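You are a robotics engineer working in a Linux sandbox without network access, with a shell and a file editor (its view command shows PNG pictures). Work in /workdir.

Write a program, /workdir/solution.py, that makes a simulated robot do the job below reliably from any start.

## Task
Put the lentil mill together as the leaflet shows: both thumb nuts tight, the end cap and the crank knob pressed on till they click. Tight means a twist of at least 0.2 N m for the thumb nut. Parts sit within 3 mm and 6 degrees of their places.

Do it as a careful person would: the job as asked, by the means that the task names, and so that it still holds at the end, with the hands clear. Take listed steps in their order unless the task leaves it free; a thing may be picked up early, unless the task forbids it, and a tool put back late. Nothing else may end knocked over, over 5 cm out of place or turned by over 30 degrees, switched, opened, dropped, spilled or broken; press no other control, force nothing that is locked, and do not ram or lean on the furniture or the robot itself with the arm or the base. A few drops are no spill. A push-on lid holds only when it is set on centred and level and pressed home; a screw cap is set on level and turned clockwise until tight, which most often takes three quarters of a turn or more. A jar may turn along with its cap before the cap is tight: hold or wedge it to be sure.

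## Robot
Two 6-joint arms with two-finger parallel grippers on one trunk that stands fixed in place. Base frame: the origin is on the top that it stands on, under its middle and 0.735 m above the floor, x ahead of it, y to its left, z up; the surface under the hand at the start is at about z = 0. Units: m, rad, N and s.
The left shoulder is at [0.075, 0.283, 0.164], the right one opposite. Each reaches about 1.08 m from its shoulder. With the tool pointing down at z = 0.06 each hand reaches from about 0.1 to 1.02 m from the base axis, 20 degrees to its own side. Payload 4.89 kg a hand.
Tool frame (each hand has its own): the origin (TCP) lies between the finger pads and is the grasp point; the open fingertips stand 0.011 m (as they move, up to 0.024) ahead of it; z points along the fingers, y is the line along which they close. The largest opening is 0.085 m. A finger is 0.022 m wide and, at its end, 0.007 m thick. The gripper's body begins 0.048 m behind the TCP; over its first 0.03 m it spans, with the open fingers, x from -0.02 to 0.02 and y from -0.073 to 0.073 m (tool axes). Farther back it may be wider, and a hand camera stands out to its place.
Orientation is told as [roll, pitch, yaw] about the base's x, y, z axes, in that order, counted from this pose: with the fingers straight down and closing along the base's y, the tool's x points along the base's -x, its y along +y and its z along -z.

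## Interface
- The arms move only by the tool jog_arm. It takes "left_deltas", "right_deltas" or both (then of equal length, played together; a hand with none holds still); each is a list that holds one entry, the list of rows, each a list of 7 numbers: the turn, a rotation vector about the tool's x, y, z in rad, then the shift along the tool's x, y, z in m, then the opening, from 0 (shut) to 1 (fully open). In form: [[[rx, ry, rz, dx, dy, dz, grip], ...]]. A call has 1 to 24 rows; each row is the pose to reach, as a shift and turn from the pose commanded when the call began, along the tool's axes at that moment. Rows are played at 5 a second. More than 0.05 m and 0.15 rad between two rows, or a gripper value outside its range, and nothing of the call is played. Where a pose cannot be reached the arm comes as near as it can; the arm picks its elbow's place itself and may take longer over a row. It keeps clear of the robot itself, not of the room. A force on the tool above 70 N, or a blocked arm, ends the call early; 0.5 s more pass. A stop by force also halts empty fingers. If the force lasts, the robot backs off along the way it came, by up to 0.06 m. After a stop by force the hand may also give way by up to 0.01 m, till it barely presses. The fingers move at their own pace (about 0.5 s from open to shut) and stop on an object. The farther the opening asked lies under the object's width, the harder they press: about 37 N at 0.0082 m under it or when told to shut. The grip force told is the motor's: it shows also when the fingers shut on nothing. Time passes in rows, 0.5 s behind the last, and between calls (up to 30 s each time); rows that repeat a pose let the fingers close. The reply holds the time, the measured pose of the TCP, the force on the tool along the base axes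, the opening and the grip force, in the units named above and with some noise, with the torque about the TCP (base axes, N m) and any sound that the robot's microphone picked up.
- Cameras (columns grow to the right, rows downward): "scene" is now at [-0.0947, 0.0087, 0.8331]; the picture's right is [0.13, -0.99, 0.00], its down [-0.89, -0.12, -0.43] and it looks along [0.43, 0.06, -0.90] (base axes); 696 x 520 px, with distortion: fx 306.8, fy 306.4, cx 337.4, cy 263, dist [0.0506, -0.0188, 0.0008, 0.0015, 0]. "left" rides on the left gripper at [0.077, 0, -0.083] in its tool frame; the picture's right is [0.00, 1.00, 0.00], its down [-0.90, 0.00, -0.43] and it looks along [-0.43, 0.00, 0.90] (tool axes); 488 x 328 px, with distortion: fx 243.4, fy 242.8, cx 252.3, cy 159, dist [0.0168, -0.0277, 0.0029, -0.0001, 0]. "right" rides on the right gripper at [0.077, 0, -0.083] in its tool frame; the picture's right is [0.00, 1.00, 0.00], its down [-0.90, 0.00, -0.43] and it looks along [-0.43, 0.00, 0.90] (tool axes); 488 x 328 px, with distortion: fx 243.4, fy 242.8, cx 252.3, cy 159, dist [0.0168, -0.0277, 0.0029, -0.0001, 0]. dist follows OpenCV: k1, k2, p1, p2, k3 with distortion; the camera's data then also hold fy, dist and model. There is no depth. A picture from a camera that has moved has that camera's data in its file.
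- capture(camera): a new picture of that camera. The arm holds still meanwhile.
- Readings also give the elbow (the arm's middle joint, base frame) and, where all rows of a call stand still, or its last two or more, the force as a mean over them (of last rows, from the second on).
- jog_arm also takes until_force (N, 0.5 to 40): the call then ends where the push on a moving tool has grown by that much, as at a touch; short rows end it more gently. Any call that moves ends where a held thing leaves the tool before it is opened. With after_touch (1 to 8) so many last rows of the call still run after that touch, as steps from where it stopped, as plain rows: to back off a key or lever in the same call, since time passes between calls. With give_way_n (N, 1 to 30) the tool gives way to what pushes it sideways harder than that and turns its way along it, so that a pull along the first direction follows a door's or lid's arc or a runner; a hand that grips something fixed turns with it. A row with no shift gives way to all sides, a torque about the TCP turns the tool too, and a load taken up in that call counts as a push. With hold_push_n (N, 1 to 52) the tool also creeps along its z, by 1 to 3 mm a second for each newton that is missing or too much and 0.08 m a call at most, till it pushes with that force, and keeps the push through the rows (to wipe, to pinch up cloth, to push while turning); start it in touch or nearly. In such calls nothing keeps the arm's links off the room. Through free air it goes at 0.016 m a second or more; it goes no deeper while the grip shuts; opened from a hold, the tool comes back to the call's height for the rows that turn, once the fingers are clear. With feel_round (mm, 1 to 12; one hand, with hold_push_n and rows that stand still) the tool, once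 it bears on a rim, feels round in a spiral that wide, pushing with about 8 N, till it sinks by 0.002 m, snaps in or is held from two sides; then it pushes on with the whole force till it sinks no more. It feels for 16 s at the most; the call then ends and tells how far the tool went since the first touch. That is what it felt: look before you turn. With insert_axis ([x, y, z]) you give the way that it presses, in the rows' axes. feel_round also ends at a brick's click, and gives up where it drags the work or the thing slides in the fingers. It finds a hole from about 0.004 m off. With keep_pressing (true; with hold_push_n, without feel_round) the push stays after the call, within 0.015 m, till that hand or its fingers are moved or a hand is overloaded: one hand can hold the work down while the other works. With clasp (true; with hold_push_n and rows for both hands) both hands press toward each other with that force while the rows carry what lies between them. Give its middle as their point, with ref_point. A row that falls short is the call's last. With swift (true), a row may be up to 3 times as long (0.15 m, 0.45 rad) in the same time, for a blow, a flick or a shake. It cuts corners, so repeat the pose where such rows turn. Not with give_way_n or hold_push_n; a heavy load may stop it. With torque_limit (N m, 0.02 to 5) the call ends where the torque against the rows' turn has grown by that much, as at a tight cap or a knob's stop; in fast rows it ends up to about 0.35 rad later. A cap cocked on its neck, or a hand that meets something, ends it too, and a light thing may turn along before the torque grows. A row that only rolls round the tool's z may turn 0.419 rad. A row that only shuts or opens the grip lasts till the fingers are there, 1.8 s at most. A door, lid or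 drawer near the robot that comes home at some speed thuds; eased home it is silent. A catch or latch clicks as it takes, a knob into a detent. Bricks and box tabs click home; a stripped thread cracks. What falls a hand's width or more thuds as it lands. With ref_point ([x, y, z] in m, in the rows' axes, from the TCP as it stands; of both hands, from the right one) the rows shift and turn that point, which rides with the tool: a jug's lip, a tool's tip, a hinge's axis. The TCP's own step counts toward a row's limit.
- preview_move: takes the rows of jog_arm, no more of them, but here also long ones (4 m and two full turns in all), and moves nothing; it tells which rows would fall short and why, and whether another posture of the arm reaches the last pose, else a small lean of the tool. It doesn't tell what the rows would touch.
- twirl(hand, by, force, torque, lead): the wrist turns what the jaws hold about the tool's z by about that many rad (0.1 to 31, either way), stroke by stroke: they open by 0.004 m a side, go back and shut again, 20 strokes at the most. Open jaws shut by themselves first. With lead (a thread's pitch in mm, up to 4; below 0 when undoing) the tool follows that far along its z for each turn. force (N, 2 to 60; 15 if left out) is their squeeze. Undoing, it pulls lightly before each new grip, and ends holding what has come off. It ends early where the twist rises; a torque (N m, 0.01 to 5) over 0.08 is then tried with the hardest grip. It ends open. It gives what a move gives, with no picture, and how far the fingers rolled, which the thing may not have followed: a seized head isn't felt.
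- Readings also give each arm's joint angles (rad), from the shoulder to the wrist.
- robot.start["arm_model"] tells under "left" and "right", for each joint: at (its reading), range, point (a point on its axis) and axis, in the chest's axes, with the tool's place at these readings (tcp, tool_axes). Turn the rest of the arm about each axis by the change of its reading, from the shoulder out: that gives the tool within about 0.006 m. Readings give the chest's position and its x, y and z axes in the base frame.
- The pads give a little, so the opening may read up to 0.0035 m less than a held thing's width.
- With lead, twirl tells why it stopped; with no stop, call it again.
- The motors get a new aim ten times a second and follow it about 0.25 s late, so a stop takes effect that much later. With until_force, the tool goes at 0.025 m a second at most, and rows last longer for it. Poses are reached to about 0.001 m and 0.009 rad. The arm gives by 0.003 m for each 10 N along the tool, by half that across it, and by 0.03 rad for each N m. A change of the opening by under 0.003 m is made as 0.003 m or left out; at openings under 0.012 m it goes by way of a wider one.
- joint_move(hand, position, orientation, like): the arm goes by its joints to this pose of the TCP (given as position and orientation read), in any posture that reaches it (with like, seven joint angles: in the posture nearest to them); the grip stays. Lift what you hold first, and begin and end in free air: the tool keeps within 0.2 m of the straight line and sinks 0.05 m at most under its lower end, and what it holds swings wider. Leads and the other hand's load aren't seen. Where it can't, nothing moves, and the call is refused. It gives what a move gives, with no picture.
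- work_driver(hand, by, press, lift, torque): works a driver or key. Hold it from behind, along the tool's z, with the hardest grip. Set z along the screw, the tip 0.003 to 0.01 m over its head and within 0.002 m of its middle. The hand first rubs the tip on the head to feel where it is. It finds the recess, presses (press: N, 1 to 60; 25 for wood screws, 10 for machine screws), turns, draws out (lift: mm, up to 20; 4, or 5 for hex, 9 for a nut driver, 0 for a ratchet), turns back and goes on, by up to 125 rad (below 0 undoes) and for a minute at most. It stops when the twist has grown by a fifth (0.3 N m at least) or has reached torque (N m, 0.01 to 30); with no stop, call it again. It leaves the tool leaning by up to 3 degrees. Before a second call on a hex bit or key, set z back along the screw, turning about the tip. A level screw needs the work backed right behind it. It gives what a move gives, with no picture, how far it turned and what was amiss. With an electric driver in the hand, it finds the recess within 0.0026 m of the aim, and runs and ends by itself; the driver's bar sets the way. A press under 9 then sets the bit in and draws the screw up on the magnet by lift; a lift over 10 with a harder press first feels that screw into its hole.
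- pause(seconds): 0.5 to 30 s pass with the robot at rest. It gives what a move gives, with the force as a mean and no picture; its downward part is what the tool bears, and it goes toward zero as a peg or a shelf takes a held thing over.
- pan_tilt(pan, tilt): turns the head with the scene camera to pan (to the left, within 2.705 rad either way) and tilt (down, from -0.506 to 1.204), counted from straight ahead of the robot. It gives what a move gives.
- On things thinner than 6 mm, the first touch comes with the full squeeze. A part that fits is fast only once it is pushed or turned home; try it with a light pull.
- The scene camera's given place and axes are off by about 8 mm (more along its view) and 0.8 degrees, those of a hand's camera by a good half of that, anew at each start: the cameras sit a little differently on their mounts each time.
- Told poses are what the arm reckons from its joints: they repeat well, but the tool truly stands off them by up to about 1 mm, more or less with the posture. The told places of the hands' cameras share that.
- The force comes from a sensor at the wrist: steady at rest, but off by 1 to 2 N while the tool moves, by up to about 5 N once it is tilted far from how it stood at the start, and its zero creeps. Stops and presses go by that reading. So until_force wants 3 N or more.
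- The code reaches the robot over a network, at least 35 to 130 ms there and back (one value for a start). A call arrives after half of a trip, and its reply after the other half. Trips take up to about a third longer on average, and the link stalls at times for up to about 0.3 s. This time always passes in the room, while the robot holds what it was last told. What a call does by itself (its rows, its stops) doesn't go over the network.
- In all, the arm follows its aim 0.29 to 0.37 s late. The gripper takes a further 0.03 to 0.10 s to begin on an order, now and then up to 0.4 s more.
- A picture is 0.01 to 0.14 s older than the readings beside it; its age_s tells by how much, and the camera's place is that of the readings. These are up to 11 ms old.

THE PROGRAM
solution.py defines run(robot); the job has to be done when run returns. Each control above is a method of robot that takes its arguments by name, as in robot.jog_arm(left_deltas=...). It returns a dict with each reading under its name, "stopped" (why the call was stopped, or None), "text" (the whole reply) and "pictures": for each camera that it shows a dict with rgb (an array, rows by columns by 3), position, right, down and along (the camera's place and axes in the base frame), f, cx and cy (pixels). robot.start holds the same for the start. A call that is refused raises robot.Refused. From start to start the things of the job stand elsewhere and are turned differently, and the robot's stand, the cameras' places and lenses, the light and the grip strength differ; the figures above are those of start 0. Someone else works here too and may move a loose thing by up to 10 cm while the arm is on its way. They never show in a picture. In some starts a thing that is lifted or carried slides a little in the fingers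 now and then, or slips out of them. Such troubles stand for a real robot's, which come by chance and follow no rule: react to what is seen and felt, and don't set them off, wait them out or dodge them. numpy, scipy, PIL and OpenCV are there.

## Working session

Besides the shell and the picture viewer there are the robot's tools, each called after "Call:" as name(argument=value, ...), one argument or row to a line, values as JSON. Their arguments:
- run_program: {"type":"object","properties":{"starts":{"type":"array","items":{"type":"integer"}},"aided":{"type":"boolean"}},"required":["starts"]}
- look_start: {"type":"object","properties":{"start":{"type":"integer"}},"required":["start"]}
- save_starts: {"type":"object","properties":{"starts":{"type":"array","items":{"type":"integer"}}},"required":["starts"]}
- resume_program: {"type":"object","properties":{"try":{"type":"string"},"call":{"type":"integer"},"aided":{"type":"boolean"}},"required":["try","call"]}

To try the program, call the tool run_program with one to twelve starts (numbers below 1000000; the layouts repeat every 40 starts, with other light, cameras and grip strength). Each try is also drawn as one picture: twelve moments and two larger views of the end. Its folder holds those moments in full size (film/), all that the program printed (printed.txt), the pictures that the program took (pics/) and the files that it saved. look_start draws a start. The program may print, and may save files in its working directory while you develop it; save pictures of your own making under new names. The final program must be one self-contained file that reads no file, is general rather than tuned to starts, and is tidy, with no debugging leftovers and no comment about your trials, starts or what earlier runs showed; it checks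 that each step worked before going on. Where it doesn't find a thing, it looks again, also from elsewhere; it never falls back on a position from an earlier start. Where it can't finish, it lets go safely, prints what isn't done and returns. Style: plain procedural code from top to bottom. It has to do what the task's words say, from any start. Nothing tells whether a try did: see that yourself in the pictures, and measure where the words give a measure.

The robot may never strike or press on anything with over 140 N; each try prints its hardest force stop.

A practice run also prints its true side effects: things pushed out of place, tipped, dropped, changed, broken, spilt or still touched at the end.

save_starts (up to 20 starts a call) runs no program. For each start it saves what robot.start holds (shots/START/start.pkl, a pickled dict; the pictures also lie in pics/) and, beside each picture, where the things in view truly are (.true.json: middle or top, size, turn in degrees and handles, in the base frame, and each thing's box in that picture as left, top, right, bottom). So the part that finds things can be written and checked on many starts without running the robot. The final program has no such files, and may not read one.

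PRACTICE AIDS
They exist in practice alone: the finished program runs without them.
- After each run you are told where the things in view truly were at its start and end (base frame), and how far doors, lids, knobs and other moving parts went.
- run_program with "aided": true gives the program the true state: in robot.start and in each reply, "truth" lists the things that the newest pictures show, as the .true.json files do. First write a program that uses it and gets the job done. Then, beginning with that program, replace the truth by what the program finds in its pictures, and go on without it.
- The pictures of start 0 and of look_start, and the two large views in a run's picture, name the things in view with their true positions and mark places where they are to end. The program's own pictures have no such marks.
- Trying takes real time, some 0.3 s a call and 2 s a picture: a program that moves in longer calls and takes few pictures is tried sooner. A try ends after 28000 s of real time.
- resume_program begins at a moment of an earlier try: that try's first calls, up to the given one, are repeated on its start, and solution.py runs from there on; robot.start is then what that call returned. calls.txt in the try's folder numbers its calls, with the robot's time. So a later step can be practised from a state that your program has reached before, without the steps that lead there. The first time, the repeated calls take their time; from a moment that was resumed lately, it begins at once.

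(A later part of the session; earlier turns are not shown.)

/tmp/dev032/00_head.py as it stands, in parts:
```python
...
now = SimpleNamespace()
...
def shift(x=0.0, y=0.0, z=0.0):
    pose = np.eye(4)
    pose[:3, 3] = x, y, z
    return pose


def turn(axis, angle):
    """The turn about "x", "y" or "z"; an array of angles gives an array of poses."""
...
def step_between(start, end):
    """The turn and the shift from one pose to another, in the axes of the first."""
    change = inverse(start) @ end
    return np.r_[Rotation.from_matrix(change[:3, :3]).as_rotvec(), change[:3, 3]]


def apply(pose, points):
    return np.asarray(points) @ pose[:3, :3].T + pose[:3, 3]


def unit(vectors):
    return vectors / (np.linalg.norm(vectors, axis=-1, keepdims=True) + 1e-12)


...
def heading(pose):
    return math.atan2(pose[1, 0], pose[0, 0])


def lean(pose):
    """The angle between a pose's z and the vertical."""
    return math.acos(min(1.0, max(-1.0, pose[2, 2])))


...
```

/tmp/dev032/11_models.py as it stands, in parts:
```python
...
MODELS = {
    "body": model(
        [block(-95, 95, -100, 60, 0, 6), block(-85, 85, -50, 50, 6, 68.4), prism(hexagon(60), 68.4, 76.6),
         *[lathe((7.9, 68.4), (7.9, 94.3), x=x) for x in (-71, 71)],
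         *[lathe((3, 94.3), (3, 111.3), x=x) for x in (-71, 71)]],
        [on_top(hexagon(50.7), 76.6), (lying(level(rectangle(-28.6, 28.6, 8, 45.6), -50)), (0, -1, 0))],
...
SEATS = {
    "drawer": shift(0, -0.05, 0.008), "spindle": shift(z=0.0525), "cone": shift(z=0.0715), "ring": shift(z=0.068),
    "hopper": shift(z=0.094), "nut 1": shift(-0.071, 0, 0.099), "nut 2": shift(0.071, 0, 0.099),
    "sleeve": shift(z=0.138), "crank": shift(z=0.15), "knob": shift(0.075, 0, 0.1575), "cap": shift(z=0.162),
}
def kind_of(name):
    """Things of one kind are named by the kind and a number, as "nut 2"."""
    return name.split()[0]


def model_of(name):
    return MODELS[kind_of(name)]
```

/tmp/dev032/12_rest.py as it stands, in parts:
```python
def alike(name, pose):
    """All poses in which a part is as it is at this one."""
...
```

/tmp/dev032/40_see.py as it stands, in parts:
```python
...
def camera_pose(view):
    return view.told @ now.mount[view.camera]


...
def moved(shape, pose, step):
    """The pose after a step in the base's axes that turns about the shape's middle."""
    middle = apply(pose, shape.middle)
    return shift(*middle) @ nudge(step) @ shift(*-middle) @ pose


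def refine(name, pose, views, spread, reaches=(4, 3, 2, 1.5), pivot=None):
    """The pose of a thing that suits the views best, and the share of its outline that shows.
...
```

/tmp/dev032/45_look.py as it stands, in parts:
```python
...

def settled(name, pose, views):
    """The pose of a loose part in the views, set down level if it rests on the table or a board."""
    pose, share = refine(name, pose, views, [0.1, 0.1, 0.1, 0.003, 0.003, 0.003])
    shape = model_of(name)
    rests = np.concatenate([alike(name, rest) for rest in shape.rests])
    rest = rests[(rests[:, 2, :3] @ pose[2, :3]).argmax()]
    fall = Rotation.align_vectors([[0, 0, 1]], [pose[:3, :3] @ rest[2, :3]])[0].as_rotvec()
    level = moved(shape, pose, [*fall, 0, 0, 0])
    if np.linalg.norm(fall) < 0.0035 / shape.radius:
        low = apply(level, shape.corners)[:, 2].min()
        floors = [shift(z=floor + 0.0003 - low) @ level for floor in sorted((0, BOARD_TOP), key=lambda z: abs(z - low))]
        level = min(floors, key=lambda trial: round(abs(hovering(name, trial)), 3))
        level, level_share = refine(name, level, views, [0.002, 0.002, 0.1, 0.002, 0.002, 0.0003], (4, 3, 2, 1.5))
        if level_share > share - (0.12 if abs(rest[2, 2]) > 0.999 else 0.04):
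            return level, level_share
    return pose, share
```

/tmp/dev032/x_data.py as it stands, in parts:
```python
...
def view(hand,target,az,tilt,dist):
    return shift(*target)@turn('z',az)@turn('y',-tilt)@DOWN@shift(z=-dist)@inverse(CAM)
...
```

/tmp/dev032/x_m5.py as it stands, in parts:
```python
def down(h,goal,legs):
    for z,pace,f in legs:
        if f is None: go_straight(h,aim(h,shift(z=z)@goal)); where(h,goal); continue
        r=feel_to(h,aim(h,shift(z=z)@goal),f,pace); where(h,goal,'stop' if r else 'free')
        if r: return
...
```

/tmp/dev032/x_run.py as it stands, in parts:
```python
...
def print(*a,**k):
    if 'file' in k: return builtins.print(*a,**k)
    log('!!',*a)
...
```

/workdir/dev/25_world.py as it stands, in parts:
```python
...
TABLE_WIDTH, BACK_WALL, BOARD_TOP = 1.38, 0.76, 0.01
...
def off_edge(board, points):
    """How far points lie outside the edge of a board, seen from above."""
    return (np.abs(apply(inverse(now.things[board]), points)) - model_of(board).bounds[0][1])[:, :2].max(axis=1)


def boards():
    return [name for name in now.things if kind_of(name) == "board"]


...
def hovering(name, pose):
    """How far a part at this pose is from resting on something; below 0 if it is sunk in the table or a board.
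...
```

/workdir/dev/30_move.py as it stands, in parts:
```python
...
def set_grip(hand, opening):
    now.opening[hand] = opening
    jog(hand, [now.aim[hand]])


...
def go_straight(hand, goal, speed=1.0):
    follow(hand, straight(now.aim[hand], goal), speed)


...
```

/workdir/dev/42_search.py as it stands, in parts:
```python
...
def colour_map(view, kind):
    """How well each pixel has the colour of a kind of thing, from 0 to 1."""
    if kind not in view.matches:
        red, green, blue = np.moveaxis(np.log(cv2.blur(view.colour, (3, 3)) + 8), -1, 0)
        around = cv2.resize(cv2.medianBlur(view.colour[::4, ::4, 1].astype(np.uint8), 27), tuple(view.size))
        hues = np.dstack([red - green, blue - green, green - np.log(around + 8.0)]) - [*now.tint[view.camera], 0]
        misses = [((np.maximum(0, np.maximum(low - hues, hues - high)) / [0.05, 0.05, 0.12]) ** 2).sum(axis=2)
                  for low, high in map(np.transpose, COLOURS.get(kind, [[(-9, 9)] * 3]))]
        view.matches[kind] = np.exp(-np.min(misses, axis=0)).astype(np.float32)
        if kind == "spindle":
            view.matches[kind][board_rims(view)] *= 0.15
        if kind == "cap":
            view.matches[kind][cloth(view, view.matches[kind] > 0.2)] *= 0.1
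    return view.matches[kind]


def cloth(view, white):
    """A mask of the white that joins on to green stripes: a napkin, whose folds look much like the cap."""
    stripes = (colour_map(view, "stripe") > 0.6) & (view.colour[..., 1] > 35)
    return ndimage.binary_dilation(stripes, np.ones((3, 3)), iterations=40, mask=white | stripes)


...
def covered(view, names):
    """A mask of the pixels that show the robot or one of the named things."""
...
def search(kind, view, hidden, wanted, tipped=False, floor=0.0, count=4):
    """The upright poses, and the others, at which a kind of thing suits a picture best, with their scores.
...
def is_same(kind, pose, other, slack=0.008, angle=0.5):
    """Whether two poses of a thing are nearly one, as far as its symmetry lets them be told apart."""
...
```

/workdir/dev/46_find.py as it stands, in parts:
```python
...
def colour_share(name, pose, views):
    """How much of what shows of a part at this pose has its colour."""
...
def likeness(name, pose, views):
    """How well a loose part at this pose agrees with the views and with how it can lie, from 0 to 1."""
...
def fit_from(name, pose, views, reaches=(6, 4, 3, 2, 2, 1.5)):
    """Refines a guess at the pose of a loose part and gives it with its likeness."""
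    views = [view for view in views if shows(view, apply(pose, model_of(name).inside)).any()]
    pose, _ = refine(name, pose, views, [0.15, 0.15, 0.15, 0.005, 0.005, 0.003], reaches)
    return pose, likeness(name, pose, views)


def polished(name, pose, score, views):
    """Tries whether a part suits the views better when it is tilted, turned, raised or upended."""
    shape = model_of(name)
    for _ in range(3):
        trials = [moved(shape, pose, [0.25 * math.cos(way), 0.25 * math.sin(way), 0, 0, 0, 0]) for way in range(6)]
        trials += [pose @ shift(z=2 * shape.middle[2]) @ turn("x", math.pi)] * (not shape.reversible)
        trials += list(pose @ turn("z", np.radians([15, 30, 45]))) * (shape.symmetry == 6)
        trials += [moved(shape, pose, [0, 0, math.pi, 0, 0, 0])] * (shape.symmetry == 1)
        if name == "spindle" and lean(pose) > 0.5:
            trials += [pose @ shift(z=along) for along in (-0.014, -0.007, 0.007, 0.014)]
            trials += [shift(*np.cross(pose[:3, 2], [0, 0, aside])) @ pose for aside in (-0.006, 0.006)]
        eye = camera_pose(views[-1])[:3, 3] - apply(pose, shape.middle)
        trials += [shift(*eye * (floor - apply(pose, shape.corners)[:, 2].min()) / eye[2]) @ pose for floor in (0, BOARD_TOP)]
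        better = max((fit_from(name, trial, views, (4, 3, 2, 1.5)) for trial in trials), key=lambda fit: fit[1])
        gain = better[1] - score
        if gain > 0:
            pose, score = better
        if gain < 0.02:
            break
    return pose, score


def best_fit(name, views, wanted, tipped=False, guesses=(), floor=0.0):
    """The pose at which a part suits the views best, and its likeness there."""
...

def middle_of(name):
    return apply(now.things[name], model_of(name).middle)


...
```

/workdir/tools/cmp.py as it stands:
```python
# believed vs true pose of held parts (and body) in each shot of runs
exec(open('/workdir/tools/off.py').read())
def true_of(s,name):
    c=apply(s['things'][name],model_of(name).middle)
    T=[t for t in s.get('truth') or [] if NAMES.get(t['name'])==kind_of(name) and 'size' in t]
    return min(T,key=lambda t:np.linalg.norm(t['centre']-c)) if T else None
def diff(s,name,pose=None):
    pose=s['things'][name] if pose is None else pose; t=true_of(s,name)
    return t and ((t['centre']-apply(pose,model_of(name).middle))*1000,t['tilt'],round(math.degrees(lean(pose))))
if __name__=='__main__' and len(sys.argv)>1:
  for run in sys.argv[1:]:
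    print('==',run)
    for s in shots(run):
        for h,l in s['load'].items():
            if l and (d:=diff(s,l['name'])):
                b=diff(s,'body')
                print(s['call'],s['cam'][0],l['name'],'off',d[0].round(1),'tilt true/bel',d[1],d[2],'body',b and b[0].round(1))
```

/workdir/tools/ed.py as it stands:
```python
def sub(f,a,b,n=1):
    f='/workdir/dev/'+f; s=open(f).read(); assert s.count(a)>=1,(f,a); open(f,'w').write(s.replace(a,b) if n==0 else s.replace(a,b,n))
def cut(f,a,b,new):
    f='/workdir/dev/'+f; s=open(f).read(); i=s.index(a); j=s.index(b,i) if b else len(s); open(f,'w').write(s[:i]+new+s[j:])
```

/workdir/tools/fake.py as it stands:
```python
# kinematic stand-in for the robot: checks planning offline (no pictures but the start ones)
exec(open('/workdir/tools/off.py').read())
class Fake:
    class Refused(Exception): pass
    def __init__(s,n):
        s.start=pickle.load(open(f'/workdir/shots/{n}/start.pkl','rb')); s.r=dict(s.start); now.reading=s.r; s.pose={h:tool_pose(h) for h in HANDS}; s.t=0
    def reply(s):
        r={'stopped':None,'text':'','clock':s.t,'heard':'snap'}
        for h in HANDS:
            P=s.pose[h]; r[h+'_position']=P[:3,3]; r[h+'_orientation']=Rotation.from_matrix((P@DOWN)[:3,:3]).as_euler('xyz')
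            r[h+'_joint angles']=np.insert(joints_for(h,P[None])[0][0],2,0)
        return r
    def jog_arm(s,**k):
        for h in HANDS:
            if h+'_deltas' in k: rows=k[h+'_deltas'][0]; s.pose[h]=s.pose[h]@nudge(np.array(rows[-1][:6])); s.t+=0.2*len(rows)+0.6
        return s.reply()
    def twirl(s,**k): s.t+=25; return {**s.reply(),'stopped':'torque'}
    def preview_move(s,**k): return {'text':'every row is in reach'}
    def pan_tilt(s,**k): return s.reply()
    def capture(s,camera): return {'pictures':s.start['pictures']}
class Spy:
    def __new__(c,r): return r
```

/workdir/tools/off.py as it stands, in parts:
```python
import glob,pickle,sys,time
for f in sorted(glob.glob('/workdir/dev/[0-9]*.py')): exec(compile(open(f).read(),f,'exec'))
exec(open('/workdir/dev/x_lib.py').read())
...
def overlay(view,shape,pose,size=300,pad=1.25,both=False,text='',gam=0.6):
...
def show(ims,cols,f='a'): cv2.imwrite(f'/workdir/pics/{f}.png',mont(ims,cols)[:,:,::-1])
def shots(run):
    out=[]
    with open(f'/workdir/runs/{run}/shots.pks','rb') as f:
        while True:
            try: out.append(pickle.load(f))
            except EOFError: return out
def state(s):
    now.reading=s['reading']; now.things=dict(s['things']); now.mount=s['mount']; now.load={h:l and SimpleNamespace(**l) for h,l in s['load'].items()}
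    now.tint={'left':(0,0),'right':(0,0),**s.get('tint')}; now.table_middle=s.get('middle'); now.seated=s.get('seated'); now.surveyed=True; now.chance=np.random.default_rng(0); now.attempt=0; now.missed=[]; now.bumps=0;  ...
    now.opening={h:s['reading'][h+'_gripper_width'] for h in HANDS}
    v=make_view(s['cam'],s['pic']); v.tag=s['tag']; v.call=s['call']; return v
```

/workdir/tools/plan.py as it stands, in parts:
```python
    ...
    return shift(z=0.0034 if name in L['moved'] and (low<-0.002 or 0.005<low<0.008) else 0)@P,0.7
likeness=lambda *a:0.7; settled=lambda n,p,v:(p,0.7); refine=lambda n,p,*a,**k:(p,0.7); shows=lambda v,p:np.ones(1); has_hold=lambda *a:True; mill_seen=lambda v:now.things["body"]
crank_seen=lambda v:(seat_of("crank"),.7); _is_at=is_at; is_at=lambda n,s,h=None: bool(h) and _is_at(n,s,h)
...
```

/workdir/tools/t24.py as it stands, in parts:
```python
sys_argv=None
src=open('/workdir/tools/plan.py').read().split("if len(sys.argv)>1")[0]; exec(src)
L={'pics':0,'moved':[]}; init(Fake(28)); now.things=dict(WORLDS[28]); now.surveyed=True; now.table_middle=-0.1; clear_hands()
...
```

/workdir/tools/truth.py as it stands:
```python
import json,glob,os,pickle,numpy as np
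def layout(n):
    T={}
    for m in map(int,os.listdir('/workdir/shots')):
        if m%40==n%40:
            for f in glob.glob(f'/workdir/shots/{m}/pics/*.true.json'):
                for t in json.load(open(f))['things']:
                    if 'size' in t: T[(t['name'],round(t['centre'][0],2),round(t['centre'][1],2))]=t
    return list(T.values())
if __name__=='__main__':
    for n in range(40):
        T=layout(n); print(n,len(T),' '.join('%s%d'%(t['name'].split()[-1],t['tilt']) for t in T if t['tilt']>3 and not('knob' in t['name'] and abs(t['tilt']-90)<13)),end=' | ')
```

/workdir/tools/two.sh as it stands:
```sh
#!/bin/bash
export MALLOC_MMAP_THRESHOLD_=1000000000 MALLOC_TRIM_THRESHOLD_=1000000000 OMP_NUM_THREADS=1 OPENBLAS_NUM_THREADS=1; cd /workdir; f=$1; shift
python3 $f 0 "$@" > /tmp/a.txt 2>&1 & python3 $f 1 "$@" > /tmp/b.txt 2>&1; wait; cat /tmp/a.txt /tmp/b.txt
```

```bash
cd /workdir && python3 - <<'EOF'
exec(open('tools/ed.py').read())
sub('42_search.py','''    stripes = (colour_map(view, "stripe") > 0.6) & (view.colour[..., 1] > 35)
''','''    stripes = ndimage.binary_opening((colour_map(view, "stripe") > 0.6) & (view.colour[..., 1] > 35), np.ones((2, 2)))
''')
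EOF
cat > /tmp/h.py <<'EOF'
exec(open('/workdir/tools/cmp.py').read().split("if __name__")[0])
ims=[]
S=shots('031_start2'); s=[s for s in S if s['tag']=='press_on_cap'][2]; v=state(s)
def pic(v):
    m=colour_map(v,'cap'); im=v.colour.astype('u1').copy(); im[cloth(v,m>0.02)]=(255,0,255); im[colour_map(v,'stripe')>0.6]=(0,255,0); return im
ims.append(pic(v))
for run in ['032_start28','032_start18','031_start7','032_start0']:
    S=shots(run); last=[s for s in S if s['tag']=='start_drawer'][0]
    for s in [q for q in S if q['tag']=='survey' and q['cam']=='right'][:2]:
        v=state(dict(s,tint=last['tint'],mount=last['mount'])); now.blind=[]; ims.append(pic(v))
show(ims[:8],4)
# survey for the cap in 28
S=shots('032_start28'); last=[s for s in S if s['tag']=='start_drawer'][0]
V=[state(dict(s,tint=last['tint'],mount=last['mount'],things=last['things'],middle=last['middle'])) for s in S if s['tag'] in('survey','body') and s['cam']!='scene']; now.blind=[]
now.things.pop('cap'); p,sc=best_fit('cap',V[:4],on_table); print(sc,p[:3,3]); p,sc=best_fit('cap',V,on_table); print(sc,p[:3,3])
print([t['centre'] for s in S for t in s['truth'] or [] if 'cap' in t['name']][:1])
EOF
python3 /tmp/h.py
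```

```text
0.19429056241583467 [ 0.17 -0.46  0.01]
0.19850929654378274 [ 0.49 -0.79  0.01]
[[0.162, -0.323, 0.008]]
```

View /workdir/pics/a.png

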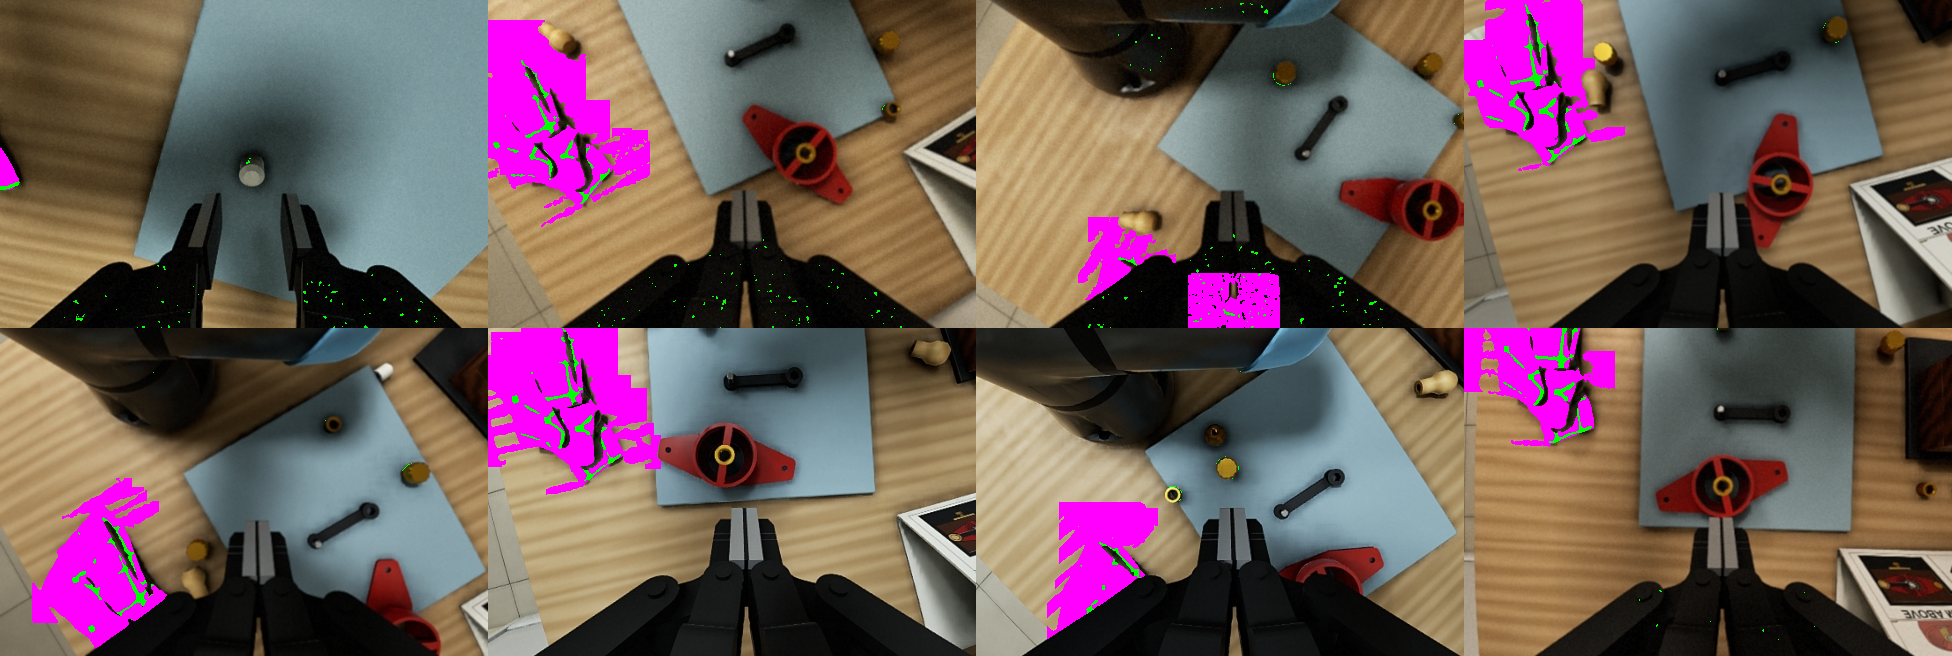

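```bash
cd /workdir && python3 - <<'EOF'
exec(open('tools/ed.py').read())
sub('42_search.py','''    stripes = ndimage.binary_opening((colour_map(view, "stripe") > 0.6) & (view.colour[..., 1] > 35), np.ones((2, 2)))
    return ndimage.binary_dilation(stripes, np.ones((3, 3)), iterations=40, mask=white | stripes)
''','''    stripes = (colour_map(view, "stripe") > 0.6) & (view.colour[..., 1] > 35)
    stripes &= cv2.blur(stripes.astype(np.float32), (15, 15)) > 0.08
    return ndimage.binary_dilation(stripes, np.ones((3, 3)), iterations=36, mask=white | stripes)
''')
sub('42_search.py','view.matches[kind] > 0.2)]','view.matches[kind] > 0.4)]')
cut('45_look.py','def settled(',None,'''def nearest_rest(name, pose):
    """The pose into which a part would topple from this one, turned about its middle."""
    shape = model_of(name)
    ups = np.concatenate([alike(name, rest)[:, 2, :3] for rest in shape.rests]) @ pose[:3, :3].T
    fall = Rotation.align_vectors([[0, 0, 1]], [ups[ups[:, 2].argmax()]])[0].as_rotvec()
    return moved(shape, pose, [*fall, 0, 0, 0])


def settled(name, pose, views):
    """The pose of a loose part in the views, set down level if it rests on the table or a board."""
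    pose, share = refine(name, pose, views, [0.1, 0.1, 0.1, 0.003, 0.003, 0.003])
    shape, level = model_of(name), nearest_rest(name, pose)
    if np.linalg.norm(step_between(pose, level)[:3]) < 0.0035 / shape.radius:
        low = apply(level, shape.corners)[:, 2].min()
        floors = [shift(z=floor + 0.0003 - low) @ level for floor in sorted((0, BOARD_TOP), key=lambda z: abs(z - low))]
        level = min(floors, key=lambda trial: round(abs(hovering(name, trial)), 3))
        level, level_share = refine(name, level, views, [0.002, 0.002, 0.1, 0.002, 0.002, 0.0003], (4, 3, 2, 1.5))
        if level_share > share - (0.12 if abs(level[2, 2]) > 0.999 else 0.04):
            return level, level_share
    return pose, share


''')
sub('46_find.py','''        trials += [shift(*eye * (floor - apply(pose, shape.corners)[:, 2].min()) / eye[2]) @ pose for floor in (0, BOARD_TOP)]
''','''        trials += [shift(*eye * (floor - apply(trial, shape.corners)[:, 2].min()) / eye[2]) @ trial
                   for trial in (pose, nearest_rest(name, pose)) for floor in (0, BOARD_TOP)]
''')
sub('46_find.py','when it is tilted, turned, raised or upended','when it is tilted, turned, upended or set down')
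EOF
cat > /tmp/h.py <<'EOF'
exec(open('/workdir/tools/cmp.py').read().split("if __name__")[0])
S=shots('032_start27'); ss=[s for s in S if s['call'] in(507,509)]; V=[state(s) for s in ss]
P=now.things['crank']; print(likeness('crank',P,V),diff(ss[1],'crank',P))
pt=middle_of('crank'); t0=time.time()
p,sc=best_fit('crank',V,lambda q:np.linalg.norm(q-pt)<0.05,True,[P]); print(sc,diff(ss[1],'crank',p),time.time()-t0); p=settled('crank',p,V)[0]; print(diff(ss[1],'crank',p))
S=shots('032_start28')
for s in [s for s in S if s['tag']=='press_on_cap'][:14]:
    v=state(s)
    if 'cap' in now.things: print('%.2f'%fit_from('cap',now.things['cap'],[v])[1],end=' ')
EOF
python3 /tmp/h.py; cat /tmp/sp.py; cat /tmp/at.py; cat /tmp/at2.py
```

```text
0.47873805745581133 (array([ 7.81,  0.11, -7.2 ]), 0, 29)
0.4905836638939016 (array([ 6.94, -1.2 , -6.97]), 0, 22) 3.8715152740478516
(array([ 7.19, -0.73, -7.19]), 0, 22)
0.02 0.05 0.10 0.07 0.09 0.15 0.09 0.06 0.02 0.02 0.02 0.03 exec(open('/workdir/tools/cmp.py').read().split("if __name__")[0])
import re
log=lambda *a:None
w=float(sys.argv[2]) if sys.argv[1]=='1' else 1.0
sh=MODELS['spindle']; long=(np.abs(sh.tangents[:,2])>0.9)&(sh.points[:,2]>0.024)&(sh.points[:,2]<0.104); sh.lengths[long]*=w
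print('weight',w)
for run in ("032_start21","032_start0","031_start14"):
    calls=[int(m[1]) for l in open(f'/workdir/runs/{run}/log.txt') if (m:=re.match(r'\[(\d+) \d+s\] (inspect|pregrasp) spindle ',l))]
    S=[s for s in shots(run) if s['call'] in calls and (t:=true_of(s,'spindle')) and t['tilt']>60]
    out=[]; S=S[:15]
    for a,b in zip(S,S[1:]):
        if true_of(a,'spindle')['centre']!=true_of(b,'spindle')['centre']: continue
        va=state(a); vb=state(b); c=np.array(true_of(b,'spindle')['centre'])
        pose,score=best_fit('spindle',[va,vb],lambda p:np.linalg.norm(p-c)<0.05,True)
        pose=settled('spindle',pose,[va,vb])[0]
        flip=max(fit_from('spindle',pose@shift(z=0.122+d)@turn('x',math.pi),[va,vb],(4,3,2,1.5))[1] for d in(-.005,0,.005))
        out.append('%d: %.2f/%.2f e%.0f d%d'%(b['call'],score,flip,np.linalg.norm(apply(pose,sh.middle)-c)*1000,math.degrees(math.atan2(pose[1,2],pose[0,2]))))
    print(run,' | '.join(out),flush=True)
exec(open('/workdir/tools/cmp.py').read().split("if __name__")[0])
import re
log=lambda *a:None
R=[]
for d in sorted(glob.glob('/workdir/runs/03[12]*'))[int(sys.argv[1])::2]:
    A={int(m[1]):m[2] for l in open(d+'/log.txt') if (m:=re.match(r'\[(\d+) \d+s\] at (\w+( \d(?= \d))?) ',l))}
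    for s in shots(d[14:]):
        if s['call'] in A:
            name=A[s['call']]; v=state(s); 
            if name not in now.things: continue
            t=diff(s,name); ok=bool(t) and np.linalg.norm(t[0])<(5 if name not in('knob','crank') else 12) if name!='drawer' else bool(t) and np.linalg.norm(t[0])<6
            seat=inverse(now.things['body'])@now.things[name]
            study_mill(v); now.things[name]=now.things['body']@seat
            swing = turn("z", heading(crank_seen([v])[0])) if name == "crank" else offset_for(name, [v])
            place = now.things["body"] @ swing @ seat
            pose, share = refine(name, place, [v], [0.02, 0.02, 0.04, 0.001, 0.001, 0.002]); miss=step_between(place,pose)
            R.append((kind_of(name),ok,share,colour_share(name,pose,[v]),shown_share(name,pose,v),np.linalg.norm(miss[3:])*1000,np.linalg.norm(miss[:2]),d[14:],s['call']))
pickle.dump(R,open('/tmp/at%s.pkl'%sys.argv[1],'wb'))
import pickle,numpy as np
R=pickle.load(open('/tmp/at0.pkl','rb'))+pickle.load(open('/tmp/at1.pkl','rb'))
for k in 'drawer spindle cone ring hopper nut sleeve crank knob cap'.split():
    for ok in (True,False):
        r=sorted([x for x in R if x[0]==k and x[1]==ok],key=lambda x:x[2]*(1 if ok else -1))
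        print(k,ok,len(r),' '.join('%.0f/%.0f/%.0f/%.1f'%(x[2]*100,x[3]*100,x[4]*100,x[5]) for x in r[:6]), 'mincol %.2f maxmiss %.1f'%(min(x[3] for x in r),max(x[5] for x in r)) if ok else 'maxcol %.2f'%max([x[3] for x in r] or [0]))
```

```bash
cd /workdir && cat > /tmp/h.py <<'EOF'
exec(open('/workdir/tools/cmp.py').read().split("if __name__")[0])
S=shots('032_start27'); ss=[s for s in S if s['call'] in(507,509)]; V=[state(s) for s in ss]
P=now.things['crank']; t=true_of(ss[1],'crank'); print(t)
T=shift(*t['centre'])@turn('z',np.radians(t['yaw']))@shift(*-MODELS['crank'].middle)
print(hovering('crank',P),hovering('crank',T),[off_edge(b,apply(T,MODELS['crank'].corners)).min() for b in boards()])
T2,sc=fit_from('crank',T,V,(4,3,2,1.5)); print(sc,diff(ss[1],'crank',T2),refine('crank',T2,V,[1e-4]*6,(1.5,))[1],colour_share('crank',T2,V),hovering('crank',T2))
L=nearest_rest('crank',P); eye=camera_pose(V[-1])[:3,3]-apply(P,MODELS['crank'].middle)
for fl in (0,.01):
    Q=shift(*eye*(fl-apply(L,MODELS['crank'].corners)[:,2].min())/eye[2])@L; print(diff(ss[1],'crank',Q)); Q2,sc=fit_from('crank',Q,V,(4,3,2,1.5)); print(sc,diff(ss[1],'crank',Q2))
show([overlay(v,MODELS['crank'],q,size=400) for q in (T,T2) for v in V],4)
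print([unit(v.told[:3,3]-t['centre']) for v in V])
EOF
python3 /tmp/h.py
```

```text
{'name': 'mill crank', 'centre': [0.484, 0.111, 0.011], 'size': [0.094, 0.02, 0.022], 'yaw': -102.0, 'tilt': 0, 'foot_top_z': [0.0, 0.022]}
0.001606986171760352 0.0004999999999999987 [0.2406929100330657, 0.08946775555716446]
0.8167134413970439 (array([0.7 , 0.35, 0.38]), 0, 1) 0.8167134413970439 0.8510449 -0.00010944158005965401
(array([4.64, 3.54, 0.5 ]), 0, 0)
0.2870401859493083 (array([4.2 , 4.51, 0.52]), 0, 6)
(array([ 8.76, -0.92, -9.5 ]), 0, 0)
0.15804111616835548 (array([ 7.59,  0.17, -9.21]), 0, 6)
[array([-0.47, -0.25,  0.85]), array([-0.39,  0.35,  0.85])]
```

View /workdir/pics/a.png

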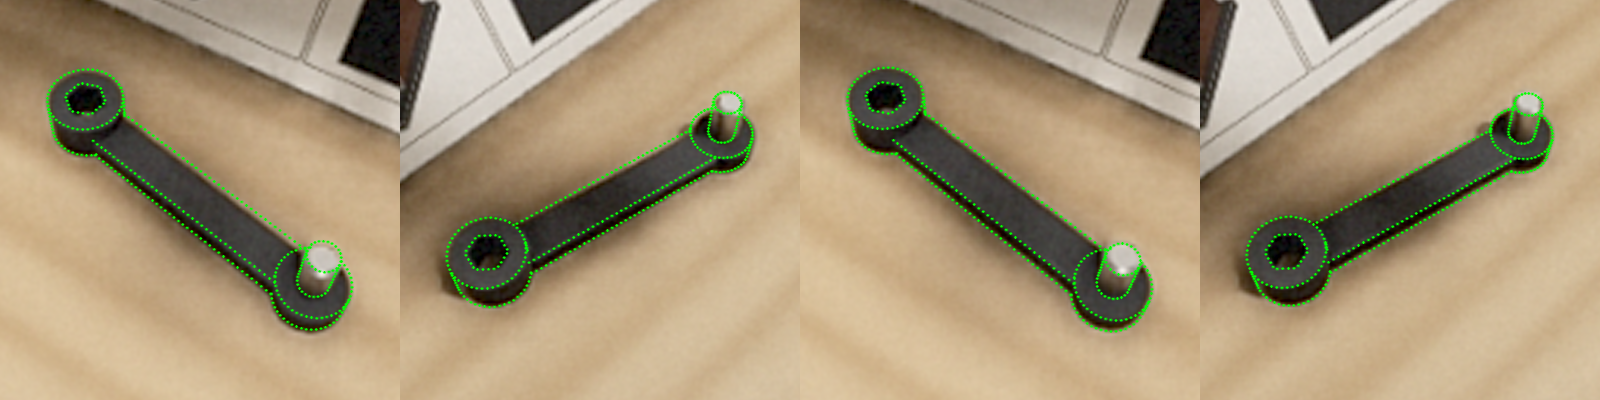

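```bash
cd /workdir && cat > /tmp/h.py <<'EOF'
exec(open('/workdir/tools/cmp.py').read().split("if __name__")[0])
S=shots('032_start27'); ss=[s for s in S if s['call'] in(507,509)]; V=[state(s) for s in ss]
pt=middle_of('crank'); name='crank'
for v in V:
    F=search('crank',v,covered(v,set(now.things)-{name,*boards()}),lambda q:np.linalg.norm(q-pt)<0.05,True)
    for g in F:
        for sc,p in g[:3]:
            q,s2=fit_from(name,p,V); q1,s1=fit_from(name,p,[v]); q3,s3=fit_from(name,q1,V)
            eye=camera_pose(v)[:3,3]-apply(p,MODELS[name].middle); p0=shift(*eye*(0-apply(p,MODELS[name].corners)[:,2].min())/eye[2])@p
            print('%.2f'%sc,diff(ss[1],name,p),'%.0f'%math.degrees(heading(p)),'both %.2f own %.2f then both %.2f grounded %.2f'%(s2,s1,s3,fit_from(name,p0,V)[1]))
EOF
python3 /tmp/h.py
```

```text
0.80 (array([ 5.73,  3.2 , -4.5 ]), 0, 0) -100 both 0.48 own 0.51 then both 0.48 grounded 0.40
0.72 (array([ 6.87,  6.37, -4.5 ]), 0, 0) 80 both 0.41 own 0.42 then both 0.40 grounded 0.44
0.41 (array([10.19, 15.6 , -4.5 ]), 0, 0) -103 both 0.23 own 0.30 then both 0.27 grounded 0.30
0.78 (array([ 8.18,  4.26, -0.87]), 0, 174) 80 both 0.33 own 0.34 then both 0.31 grounded 0.32
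0.69 (array([ 9.29,  2.36, -0.87]), 0, 174) -107 both 0.31 own 0.38 then both 0.30 grounded 0.29
0.68 (array([ 5.43,  8.19, -4.  ]), 0, 90) -105 both 0.26 own 0.21 then both 0.18 grounded 0.26
0.77 (array([ 3.77, -0.89, -4.5 ]), 0, 0) -100 both 0.47 own 0.55 then both 0.43 grounded 0.82
0.76 (array([ 4.05, -4.39, -4.5 ]), 0, 0) 80 both 0.41 own 0.47 then both 0.41 grounded 0.28
0.50 (array([ 8.11, 11.19, -4.5 ]), 0, 0) -105 both 0.28 own 0.27 then both 0.27 grounded 0.30
0.76 (array([ 7.68, -8.24, -0.87]), 0, 174) 80 both 0.31 own 0.35 then both 0.29 grounded 0.31
0.76 (array([ 5.86, -6.45, -0.87]), 0, 174) -108 both 0.27 own 0.30 then both 0.20 grounded 0.26
0.66 (array([ 1.89, -2.29, -4.  ]), 0, 90) -108 both 0.27 own 0.26 then both 0.24 grounded 0.25
```

```bash
cd /workdir && cp -r dev /tmp/dev_pre && python3 - <<'EOF'
exec(open('tools/ed.py').read())
cut('46_find.py','def polished(','def middle_of','''def grounded(name, pose, view):
    """The poses, on the table and on a board, at which a part looks in a view as at this one; the likelier first."""
    ray, low = camera_pose(view)[:3, 3] - apply(pose, model_of(name).middle), apply(pose, model_of(name).corners)[:, 2].min()
    return sorted((shift(*ray * (floor - low) / ray[2]) @ pose for floor in (0, BOARD_TOP)),
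                  key=lambda trial: abs(hovering(name, trial)))


def polished(name, pose, score, views):
    """Tries whether a part suits the views better when it is tilted, turned, upended or set down."""
    shape = model_of(name)
    ways = [np.array([math.cos(way), math.sin(way), 0]) for way in np.radians(range(0, 360, 60))]
    for _ in range(3):
        resting = grounded(name, nearest_rest(name, pose), views[-1])
        trials = [*resting, *grounded(name, pose, views[-1]), *[shift(*0.005 * way) @ resting[0] for way in ways]]
        trials += [moved(shape, pose, [*0.25 * way, 0, 0, 0]) for way in ways]
        trials += [pose @ shift(z=2 * shape.middle[2]) @ turn("x", math.pi)] * (not shape.reversible)
        trials += list(pose @ turn("z", np.radians([15, 30, 45]))) * (shape.symmetry == 6)
        trials += [moved(shape, pose, [0, 0, math.pi, 0, 0, 0])] * (shape.symmetry == 1)
        if name == "spindle" and lean(pose) > 0.5:
            trials += [pose @ shift(z=along) for along in (-0.014, -0.007, 0.007, 0.014)]
        better = max((fit_from(name, trial, views, (4, 3, 2, 1.5)) for trial in trials), key=lambda fit: fit[1])
        gain = better[1] - score
        if gain > 0:
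            pose, score = better
        if gain < 0.02:
            break
    return pose, score


def best_fit(name, views, wanted, tipped=False, guesses=(), floor=0.0):
    """The pose at which a part suits the views best, and its likeness there."""
    kind = kind_of(name)
    bearers = {name, *boards(), *["holder"] * (name == "spindle"), *["body", "hopper", "ring"] * (floor > 0)}
    found = [search(kind, view, covered(view, set(now.things) - bearers), wanted, tipped, floor) for view in views]
    guesses = [*guesses, now.things["holder"]] if name == "spindle" and "holder" in now.things else list(guesses)
    for group in zip(*found):
        entries = sorted(((score, pose if floor else grounded(name, pose, view)[0])
                          for view, entries in zip(views, group) for score, pose in entries), key=lambda entry: -entry[0])
        guesses += [pose for k, (_, pose) in enumerate(entries)
                    if not any(is_same(kind, pose, other, 0.004, 0.3) for _, other in entries[:k])][:10]
    fits = [fit_from(name, pose, views) for pose in guesses]
    return polished(name, *max(fits, key=lambda fit: fit[1]), views) if fits else (None, 0.0)


''')
EOF
cat > /tmp/reg.py <<'EOF'
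import sys
src=open('/workdir/tools/cmp.py').read().split("if __name__")[0]
off=open('/workdir/tools/off.py').read()
if sys.argv[1]=='0': off=off.replace("'/workdir/dev/[0-9]*.py'","'/tmp/dev_pre/[0-9]*.py'")
exec(off); exec(src.replace("exec(open('/workdir/tools/off.py').read())",""))
import re
log=lambda *a:None
R=[]
for d in sorted(glob.glob('/workdir/runs/032*')):
    L=[(int(m[1]),m[2]) for l in open(d+'/log.txt') if (m:=re.match(r'\[(\d+) \d+s\] inspect (\w+( \d(?= \d))?) ',l))]
    S={s['call']:s for s in shots(d[14:])}; seen=set()
    for (a,na),(b,nb) in zip(L,L[1:]):
        if na!=nb or b-a>6 or a not in S or b not in S or na not in S[b]['things']: continue
        t=true_of(S[b],na); ta=true_of(S[a],na) if na in S[a]['things'] else None
        if not t or not ta or np.linalg.norm(np.subtract(t['centre'],ta['centre']))>0.0015: continue
        c=apply(S[b]['things'][na],model_of(na).middle); key=(na,tuple(t['centre']))
        if np.linalg.norm(c-t['centre'])>0.03 or key in seen: continue
        seen.add(key)
        if not (t['tilt']>5 or na in('crank','drawer') or len(seen)%3==0): continue
        V=[state(S[a]),state(S[b])]; t0=time.time()
        p,sc=best_fit(na,V,lambda q:np.linalg.norm(q-c)<0.05,True)
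        if p is None: R.append((d[23:],b,na,0,99,99,0)); continue
        p=settled(na,p,V)[0]; e,tt,tb=diff(S[b],na,p)
        if model_of(na).reversible: tt,tb=min(tt,180-tt),min(tb,180-tb)
        R.append((d[23:],b,na,sc,np.linalg.norm(e),abs(tt-tb),time.time()-t0))
pickle.dump(R,open('/tmp/reg%s.pkl'%sys.argv[1],'wb'))
print(len(R),'mean score %.3f time %.1f'%(np.mean([r[3] for r in R]),np.mean([r[6] for r in R])))
for r in R:
    if r[4]>2.5 or r[5]>8: print('%s %d %s %.2f e%.1f t%d'%r[:6])
EOF
tools/two.sh /tmp/reg.py
```

```text
108 mean score 0.604 time 3.7
18 409 crank 0.26 e7.4 t6
24 44 drawer 0.51 e25.5 t0
24 263 nut 2 0.27 e3.4 t94
27 97 drawer 0.51 e3.9 t0
27 509 crank 0.49 e10.2 t22
28 621 cap 0.57 e2.6 t7
34 49 drawer 0.49 e26.1 t0
34 78 drawer 0.49 e26.5 t0
34 418 crank 0.37 e3.5 t7
4 43 drawer 0.48 e7.2 t0
4 415 crank 0.30 e8.0 t15
8 74 drawer 0.45 e16.9 t0
9 73 drawer 0.26 e29.3 t4
9 215 hopper 0.20 e6.3 t1
9 421 crank 0.34 e10.8 t6
9 466 knob 0.67 e6.1 t1
108 mean score 0.633 time 4.2
18 462 cap 0.53 e3.0 t2
28 621 cap 0.57 e2.6 t7
34 49 drawer 0.49 e26.1 t0
9 73 drawer 0.40 e26.0 t0
9 466 knob 0.55 e1.7 t43
```

```bash
cd /workdir && python3 - <<'EOF'
exec(open('tools/ed.py').read())
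sub('46_find.py','''        trials += [moved(shape, pose, [0, 0, math.pi, 0, 0, 0])] * (shape.symmetry == 1)
''','''        if shape.symmetry == 1:
            pivots = apply(pose, [shape.middle, shape.inside.mean(axis=0)])
            trials += [shift(*pivot) @ turn("z", math.pi) @ shift(*-pivot) @ pose for pivot in pivots]
''')
EOF
cat > /tmp/h.py <<'EOF'
exec(open('/workdir/tools/cmp.py').read().split("if __name__")[0])
ims=[]
for run,b,na in (('032_start34',49,'drawer'),('032_start9',73,'drawer'),('032_start9',466,'knob')):
    S=shots(run); k=[s['call'] for s in S].index(b); V=[state(S[k-1]),state(S[k])]; c=middle_of(na)
    p,sc=best_fit(na,V,lambda q:np.linalg.norm(q-c)<0.05,True); print(sc,diff(S[k],na,p),diff(S[k],na),true_of(S[k],na))
    ims+=[overlay(v,model_of(na),p,size=300,pad=1.6) for v in V]
show(ims,6)
EOF
python3 /tmp/h.py
```

```text
0.5664085181837845 (array([-0.16, -0.28, -0.33]), 0, 0) (array([-6.08,  5.3 , -4.37]), 0, 172) {'name': 'flour drawer', 'centre': [0.267, 0.206, 0.031], 'size': [0.06, 0.114, 0.042], 'yaw': 8.0, 'tilt': 0, 'foot_top_z': [0.01, 0.052]}
0.5259626821550827 (array([-0.27,  0.32, -1.42]), 0, 1) (array([-15.12,   0.79,  -1.82]), 0, 1) {'name': 'flour drawer', 'centre': [0.213, 0.223, 0.031], 'size': [0.06, 0.114, 0.042], 'yaw': -93.0, 'tilt': 0, 'foot_top_z': [0.01, 0.052]}
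0.6068931136834261 (array([ 0.09, -1.04, -1.3 ]), 8, 8) (array([ 0.27, -0.89, -1.65]), 8, 9) {'name': 'wooden crank knob', 'centre': [0.146, -0.351, 0.03], 'size': [0.027, 0.027, 0.04], 'yaw': -9.0, 'tilt': 8, 'foot_top_z': [0.008, 0.053]}
```

View /workdir/pics/a.png

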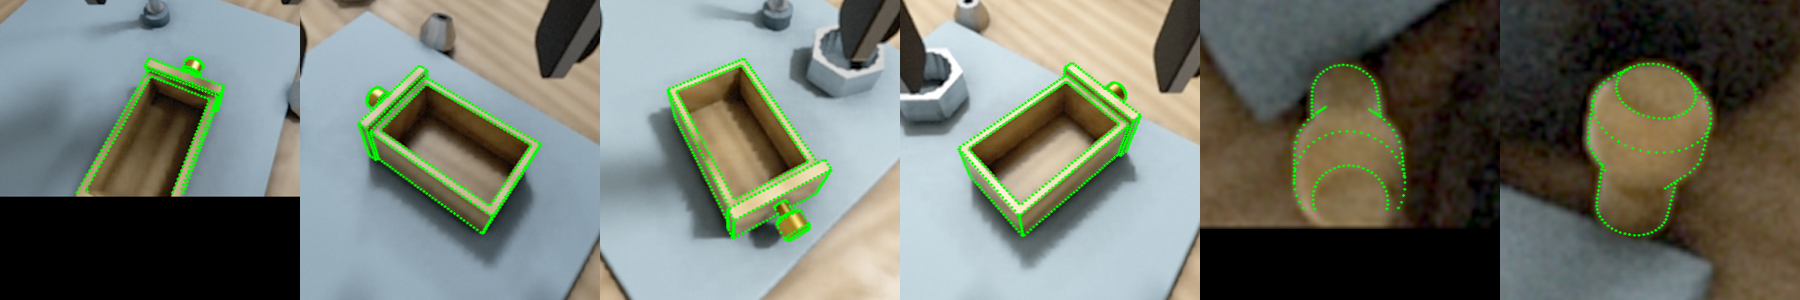

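```bash
cd /workdir && tools/two.sh /tmp/sp.py 0.45
```

```text
weight 1.0
032_start21 148: 0.56/0.50 e1 d-107 | 154: 0.63/0.55 e1 d-107 | 163: 0.55/0.60 e6 d72 | 167: 0.62/0.60 e1 d-107 | 172: 0.67/0.60 e1 d-107 | 183: 0.67/0.54 e1 d-107 | 185: 0.60/0.51 e2 d-107 | 188: 0.55/0.50 e5 d-107 | 197: 0.57/0.46 e1 d-107 | 200: 0.48/0.42 e1 d-107 | 202: 0.52/0.47 e1 d-107 | 216: 0.57/0.53 e3 d-104 | 224: 0.49/0.46 e6 d-104
032_start0 137: 0.57/0.53 e1 d22 | 140: 0.57/0.52 e1 d22
031_start14 96: 0.50/0.44 e1 d-138 | 100: 0.54/0.47 e2 d-137 | 110: 0.57/0.50 e2 d-137 | 112: 0.58/0.53 e1 d-137 | 114: 0.62/0.48 e1 d-137 | 117: 0.55/0.46 e1 d-137 | 125: 0.45/0.50 e11 d42 | 129: 0.53/0.47 e1 d-137 | 132: 0.60/0.51 e2 d-137 | 138: 0.68/0.58 e2 d-137 | 140: 0.45/0.32 e11 d-142 | 147: 0.56/0.51 e2 d-137 | 153: 0.57/0.42 e1 d-137 | 155: 0.57/0.52 e2 d-137
weight 0.45
032_start21 148: 0.50/0.42 e1 d-107 | 154: 0.58/0.45 e1 d-107 | 163: 0.55/0.46 e1 d-107 | 167: 0.54/0.50 e1 d-107 | 172: 0.60/0.50 e1 d-107 | 183: 0.62/0.43 e1 d-107 | 185: 0.55/0.42 e1 d-107 | 188: 0.51/0.40 e1 d-107 | 197: 0.47/0.39 e2 d-107 | 200: 0.41/0.35 e3 d-107 | 202: 0.47/0.38 e1 d-108 | 216: 0.51/0.45 e3 d-105 | 224: 0.43/0.39 e6 d-104
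032_start0 137: 0.50/0.44 e1 d22 | 140: 0.45/0.44 e4 d22
031_start14 96: 0.46/0.38 e1 d-137 | 100: 0.51/0.40 e2 d-137 | 110: 0.44/0.37 e2 d-137 | 112: 0.44/0.51 e6 d42 | 114: 0.54/0.40 e1 d-137 | 117: 0.49/0.39 e2 d-137 | 125: 0.48/0.36 e2 d-137 | 129: 0.48/0.38 e1 d-137 | 132: 0.55/0.43 e2 d-138 | 138: 0.60/0.47 e2 d-137 | 140: 0.40/0.32 e9 d-141 | 147: 0.54/0.43 e2 d-138 | 153: 0.54/0.39 e1 d-137 | 155: 0.51/0.44 e2 d-137
```

```bash
cd /workdir && python3 - <<'EOF'
exec(open('tools/ed.py').read())
sub('46_find.py','''        trials += [pose @ shift(z=2 * shape.middle[2]) @ turn("x", math.pi)] * (not shape.reversible)
''','''        upended = pose @ shift(z=2 * shape.middle[2]) @ turn("x", math.pi)
        trials += [upended] * (not shape.reversible)
''')
sub('46_find.py','''            trials += [pose @ shift(z=along) for along in (-0.014, -0.007, 0.007, 0.014)]
''','''            trials += [trial @ shift(z=along) for trial in (pose, upended) for along in (-0.012, -0.006, 0.006, 0.012)]
''')
s=open('tools/plan.py').read()
s=s.replace("has_hold=lambda *a:True;","is_empty=lambda h:False; close_in=lambda h,n,g,w:(go_straight(h,g),set_grip(h,0.0));")
open('tools/plan.py','w').write(s)
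EOF
grep -n "sleeve" runs/032_start10/log.txt | grep -v short | cut -c1-170 | head -40
```

```text
15:[40 90s] sleeve 0.7385
143:[343 1009s] inspect sleeve 0.7386 0.7386 [  40.67  -13.71 -760.36   -1.24    0.17    0.5 ]
144:[345 1013s] inspect sleeve 0.6375 0.7037 0.5688 [-17.26  35.96   0.74  -0.26  -0.13  -0.39]
145:[349 1028s] pregrasp sleeve left 0.8028 [ 0.07 -0.02  7.9  -0.5   0.03 -0.09] tool [ 0. -0. -1.] 0.018 1.457
147:[354 1035s] INJECT sleeve [ 0.3  -0.09  0.22]
148:[355 1040s] !! put_on sleeve: the left arm stopped: a held thing left the tool (injected)
150:[362 1054s] at sleeve 0.3384 [ 3.01 -1.37 -0.05  0.45 -1.36 -1.93]
151:[362 1054s] checkpoint put_on_sleeve cpu 493
```

```bash
cd /workdir && timeout 570 tools/two.sh tools/plan.py 12 16
```

```text
12: Traceback (most recent call last):
  File "/workdir/tools/plan.py", line 48, in <module>
    for n in ([int(a) for a in sys.argv[2:]] or list(range(40)))[int(sys.argv[1])::2]: job(n)
                                                                                       ~~~^^^
  File "/workdir/tools/plan.py", line 44, in job
    if not persist(*step): print('FAILED',end=' '); break
           ~~~~~~~^^^^^^^
  File "/workdir/dev/70_steps.py", line 405, in persist
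    step(*arguments)
    ~~~~^^^^^^^^^^^^
  File "/workdir/dev/70_steps.py", line 236, in start_drawer
    hand, goal = fetch("drawer", shift(z=0.002) @ half_in, moves)
                 ~~~~~^^^^^^^^^^^^^^^^^^^^^^^^^^^^^^^^^^^^^^^^^^^
  File "/workdir/dev/60_handle.py", line 203, in fetch
    views = inspect(name)
  File "/workdir/dev/46_find.py", line 135, in inspect
    for guess in whereabouts(name):
                 ~~~~~~~~~~~^^^^^^
  File "/workdir/dev/46_find.py", line 127, in whereabouts
    pose, score = best_fit(name, [view], wanted, tipped=True, floor=place[2])
                  ~~~~~~~~^^^^^^^^^^^^^^^^^^^^^^^^^^^^^^^^^^^^^^^^^^^^^^^^^^^
  File "/workdir/tools/plan.py", line 27, in best_fit
    P=now.things[name]; low=apply(P,model_of(name).corners)[:,2].min()
      ~~~~~~~~~~^^^^^^
KeyError: 'drawer'
16: 59p 654/58s
```

```bash
cd /workdir && cat > /tmp/h.py <<'EOF'
import sys; sys.argv=sys.argv[:1]
exec(open('/workdir/tools/plan.py').read())
now.surveyed=True; now.table_middle=0
for n in range(40):
    now.things=dict(WORLDS[n]); miss=[k for k in [*SEATS,'board 1','board 2','leaflet'] if k not in now.things]
    hv=[(k,round(hovering(k,now.things[k])*1000)) for k in SEATS if k in now.things and boards() and abs(hovering(k,now.things[k]))>0.004]
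    if miss or hv: print(n,miss,hv)
EOF
python3 /tmp/h.py
cat > /tmp/h2.py <<'EOF'
exec(open('/workdir/tools/cmp.py').read().split("if __name__")[0])
S=shots('032_start10'); log=lambda *a:None
ims=[]
for s in [s for s in S if 355<s['call']<372]:
    v=state(s); T=[t for t in s['truth'] if 'sleeve' in t['name']]; print(s['call'],s['tag'],T and (T[0]['centre'],T[0]['tilt']),now.things['body'][:3,3])
    if T:
        now.seated=[n for n in now.seated if n!='sleeve']; now.things.pop('sleeve',0); axis=now.things['body'][:2,3]
        for fl in (0.07,0.097,0.138):
            p,sc=best_fit('sleeve',[v],lambda q:np.linalg.norm(q[:2]-axis)<0.1,True,floor=fl)
            if p is not None: print('  ',fl,'%.2f'%sc,(apply(p,MODELS['sleeve'].middle)-T[0]['centre'])*1000,round(math.degrees(lean(p))))
        if p is not None: ims.append(overlay(v,MODELS['sleeve'],p,pad=5))
show(ims,4)
EOF
python3 /tmp/h2.py
```

```text
0 [] [('knob', -5)]
4 ['sleeve'] []
5 ['cone'] []
6 ['sleeve', 'board 2'] [('drawer', 10), ('spindle', 10), ('cone', 10), ('ring', 10)]
11 ['nut 1', 'nut 2', 'sleeve', 'board 2'] [('drawer', 10), ('spindle', 10), ('cone', 10), ('ring', 10)]
12 ['board 2'] [('drawer', 10), ('spindle', 10)]
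13 ['board 2'] [('drawer', 10), ('spindle', 10), ('ring', 10)]
19 ['sleeve'] []
26 ['board 2'] [('nut 2', 10), ('sleeve', 10), ('crank', 10), ('knob', 10)]
31 ['board 2'] [('drawer', 10), ('spindle', 10), ('cone', 10)]
36 ['board 2'] [('spindle', 10), ('ring', 10)]
38 ['board 2'] [('spindle', 10), ('cone', 10)]
362 put_on_sleeve ([0.314, -0.082, 0.144], 2) [ 0.3  -0.09  0.  ]
   0.07 0.00 [ 43.85 -13.69 -63.  ] 0
   0.097 0.00 [ 25.55  -7.81 -36.  ] 0
   0.138 0.62 [-1.07 -0.21  1.65] 2
364 put_on_crank ([0.314, -0.082, 0.144], 2) [ 0.3  -0.09 -0.  ]
366 put_on_crank ([0.314, -0.082, 0.144], 2) [ 0.3  -0.09 -0.  ]
370 put_on_crank ([0.314, -0.082, 0.144], 2) [ 0.3  -0.09 -0.  ]
```

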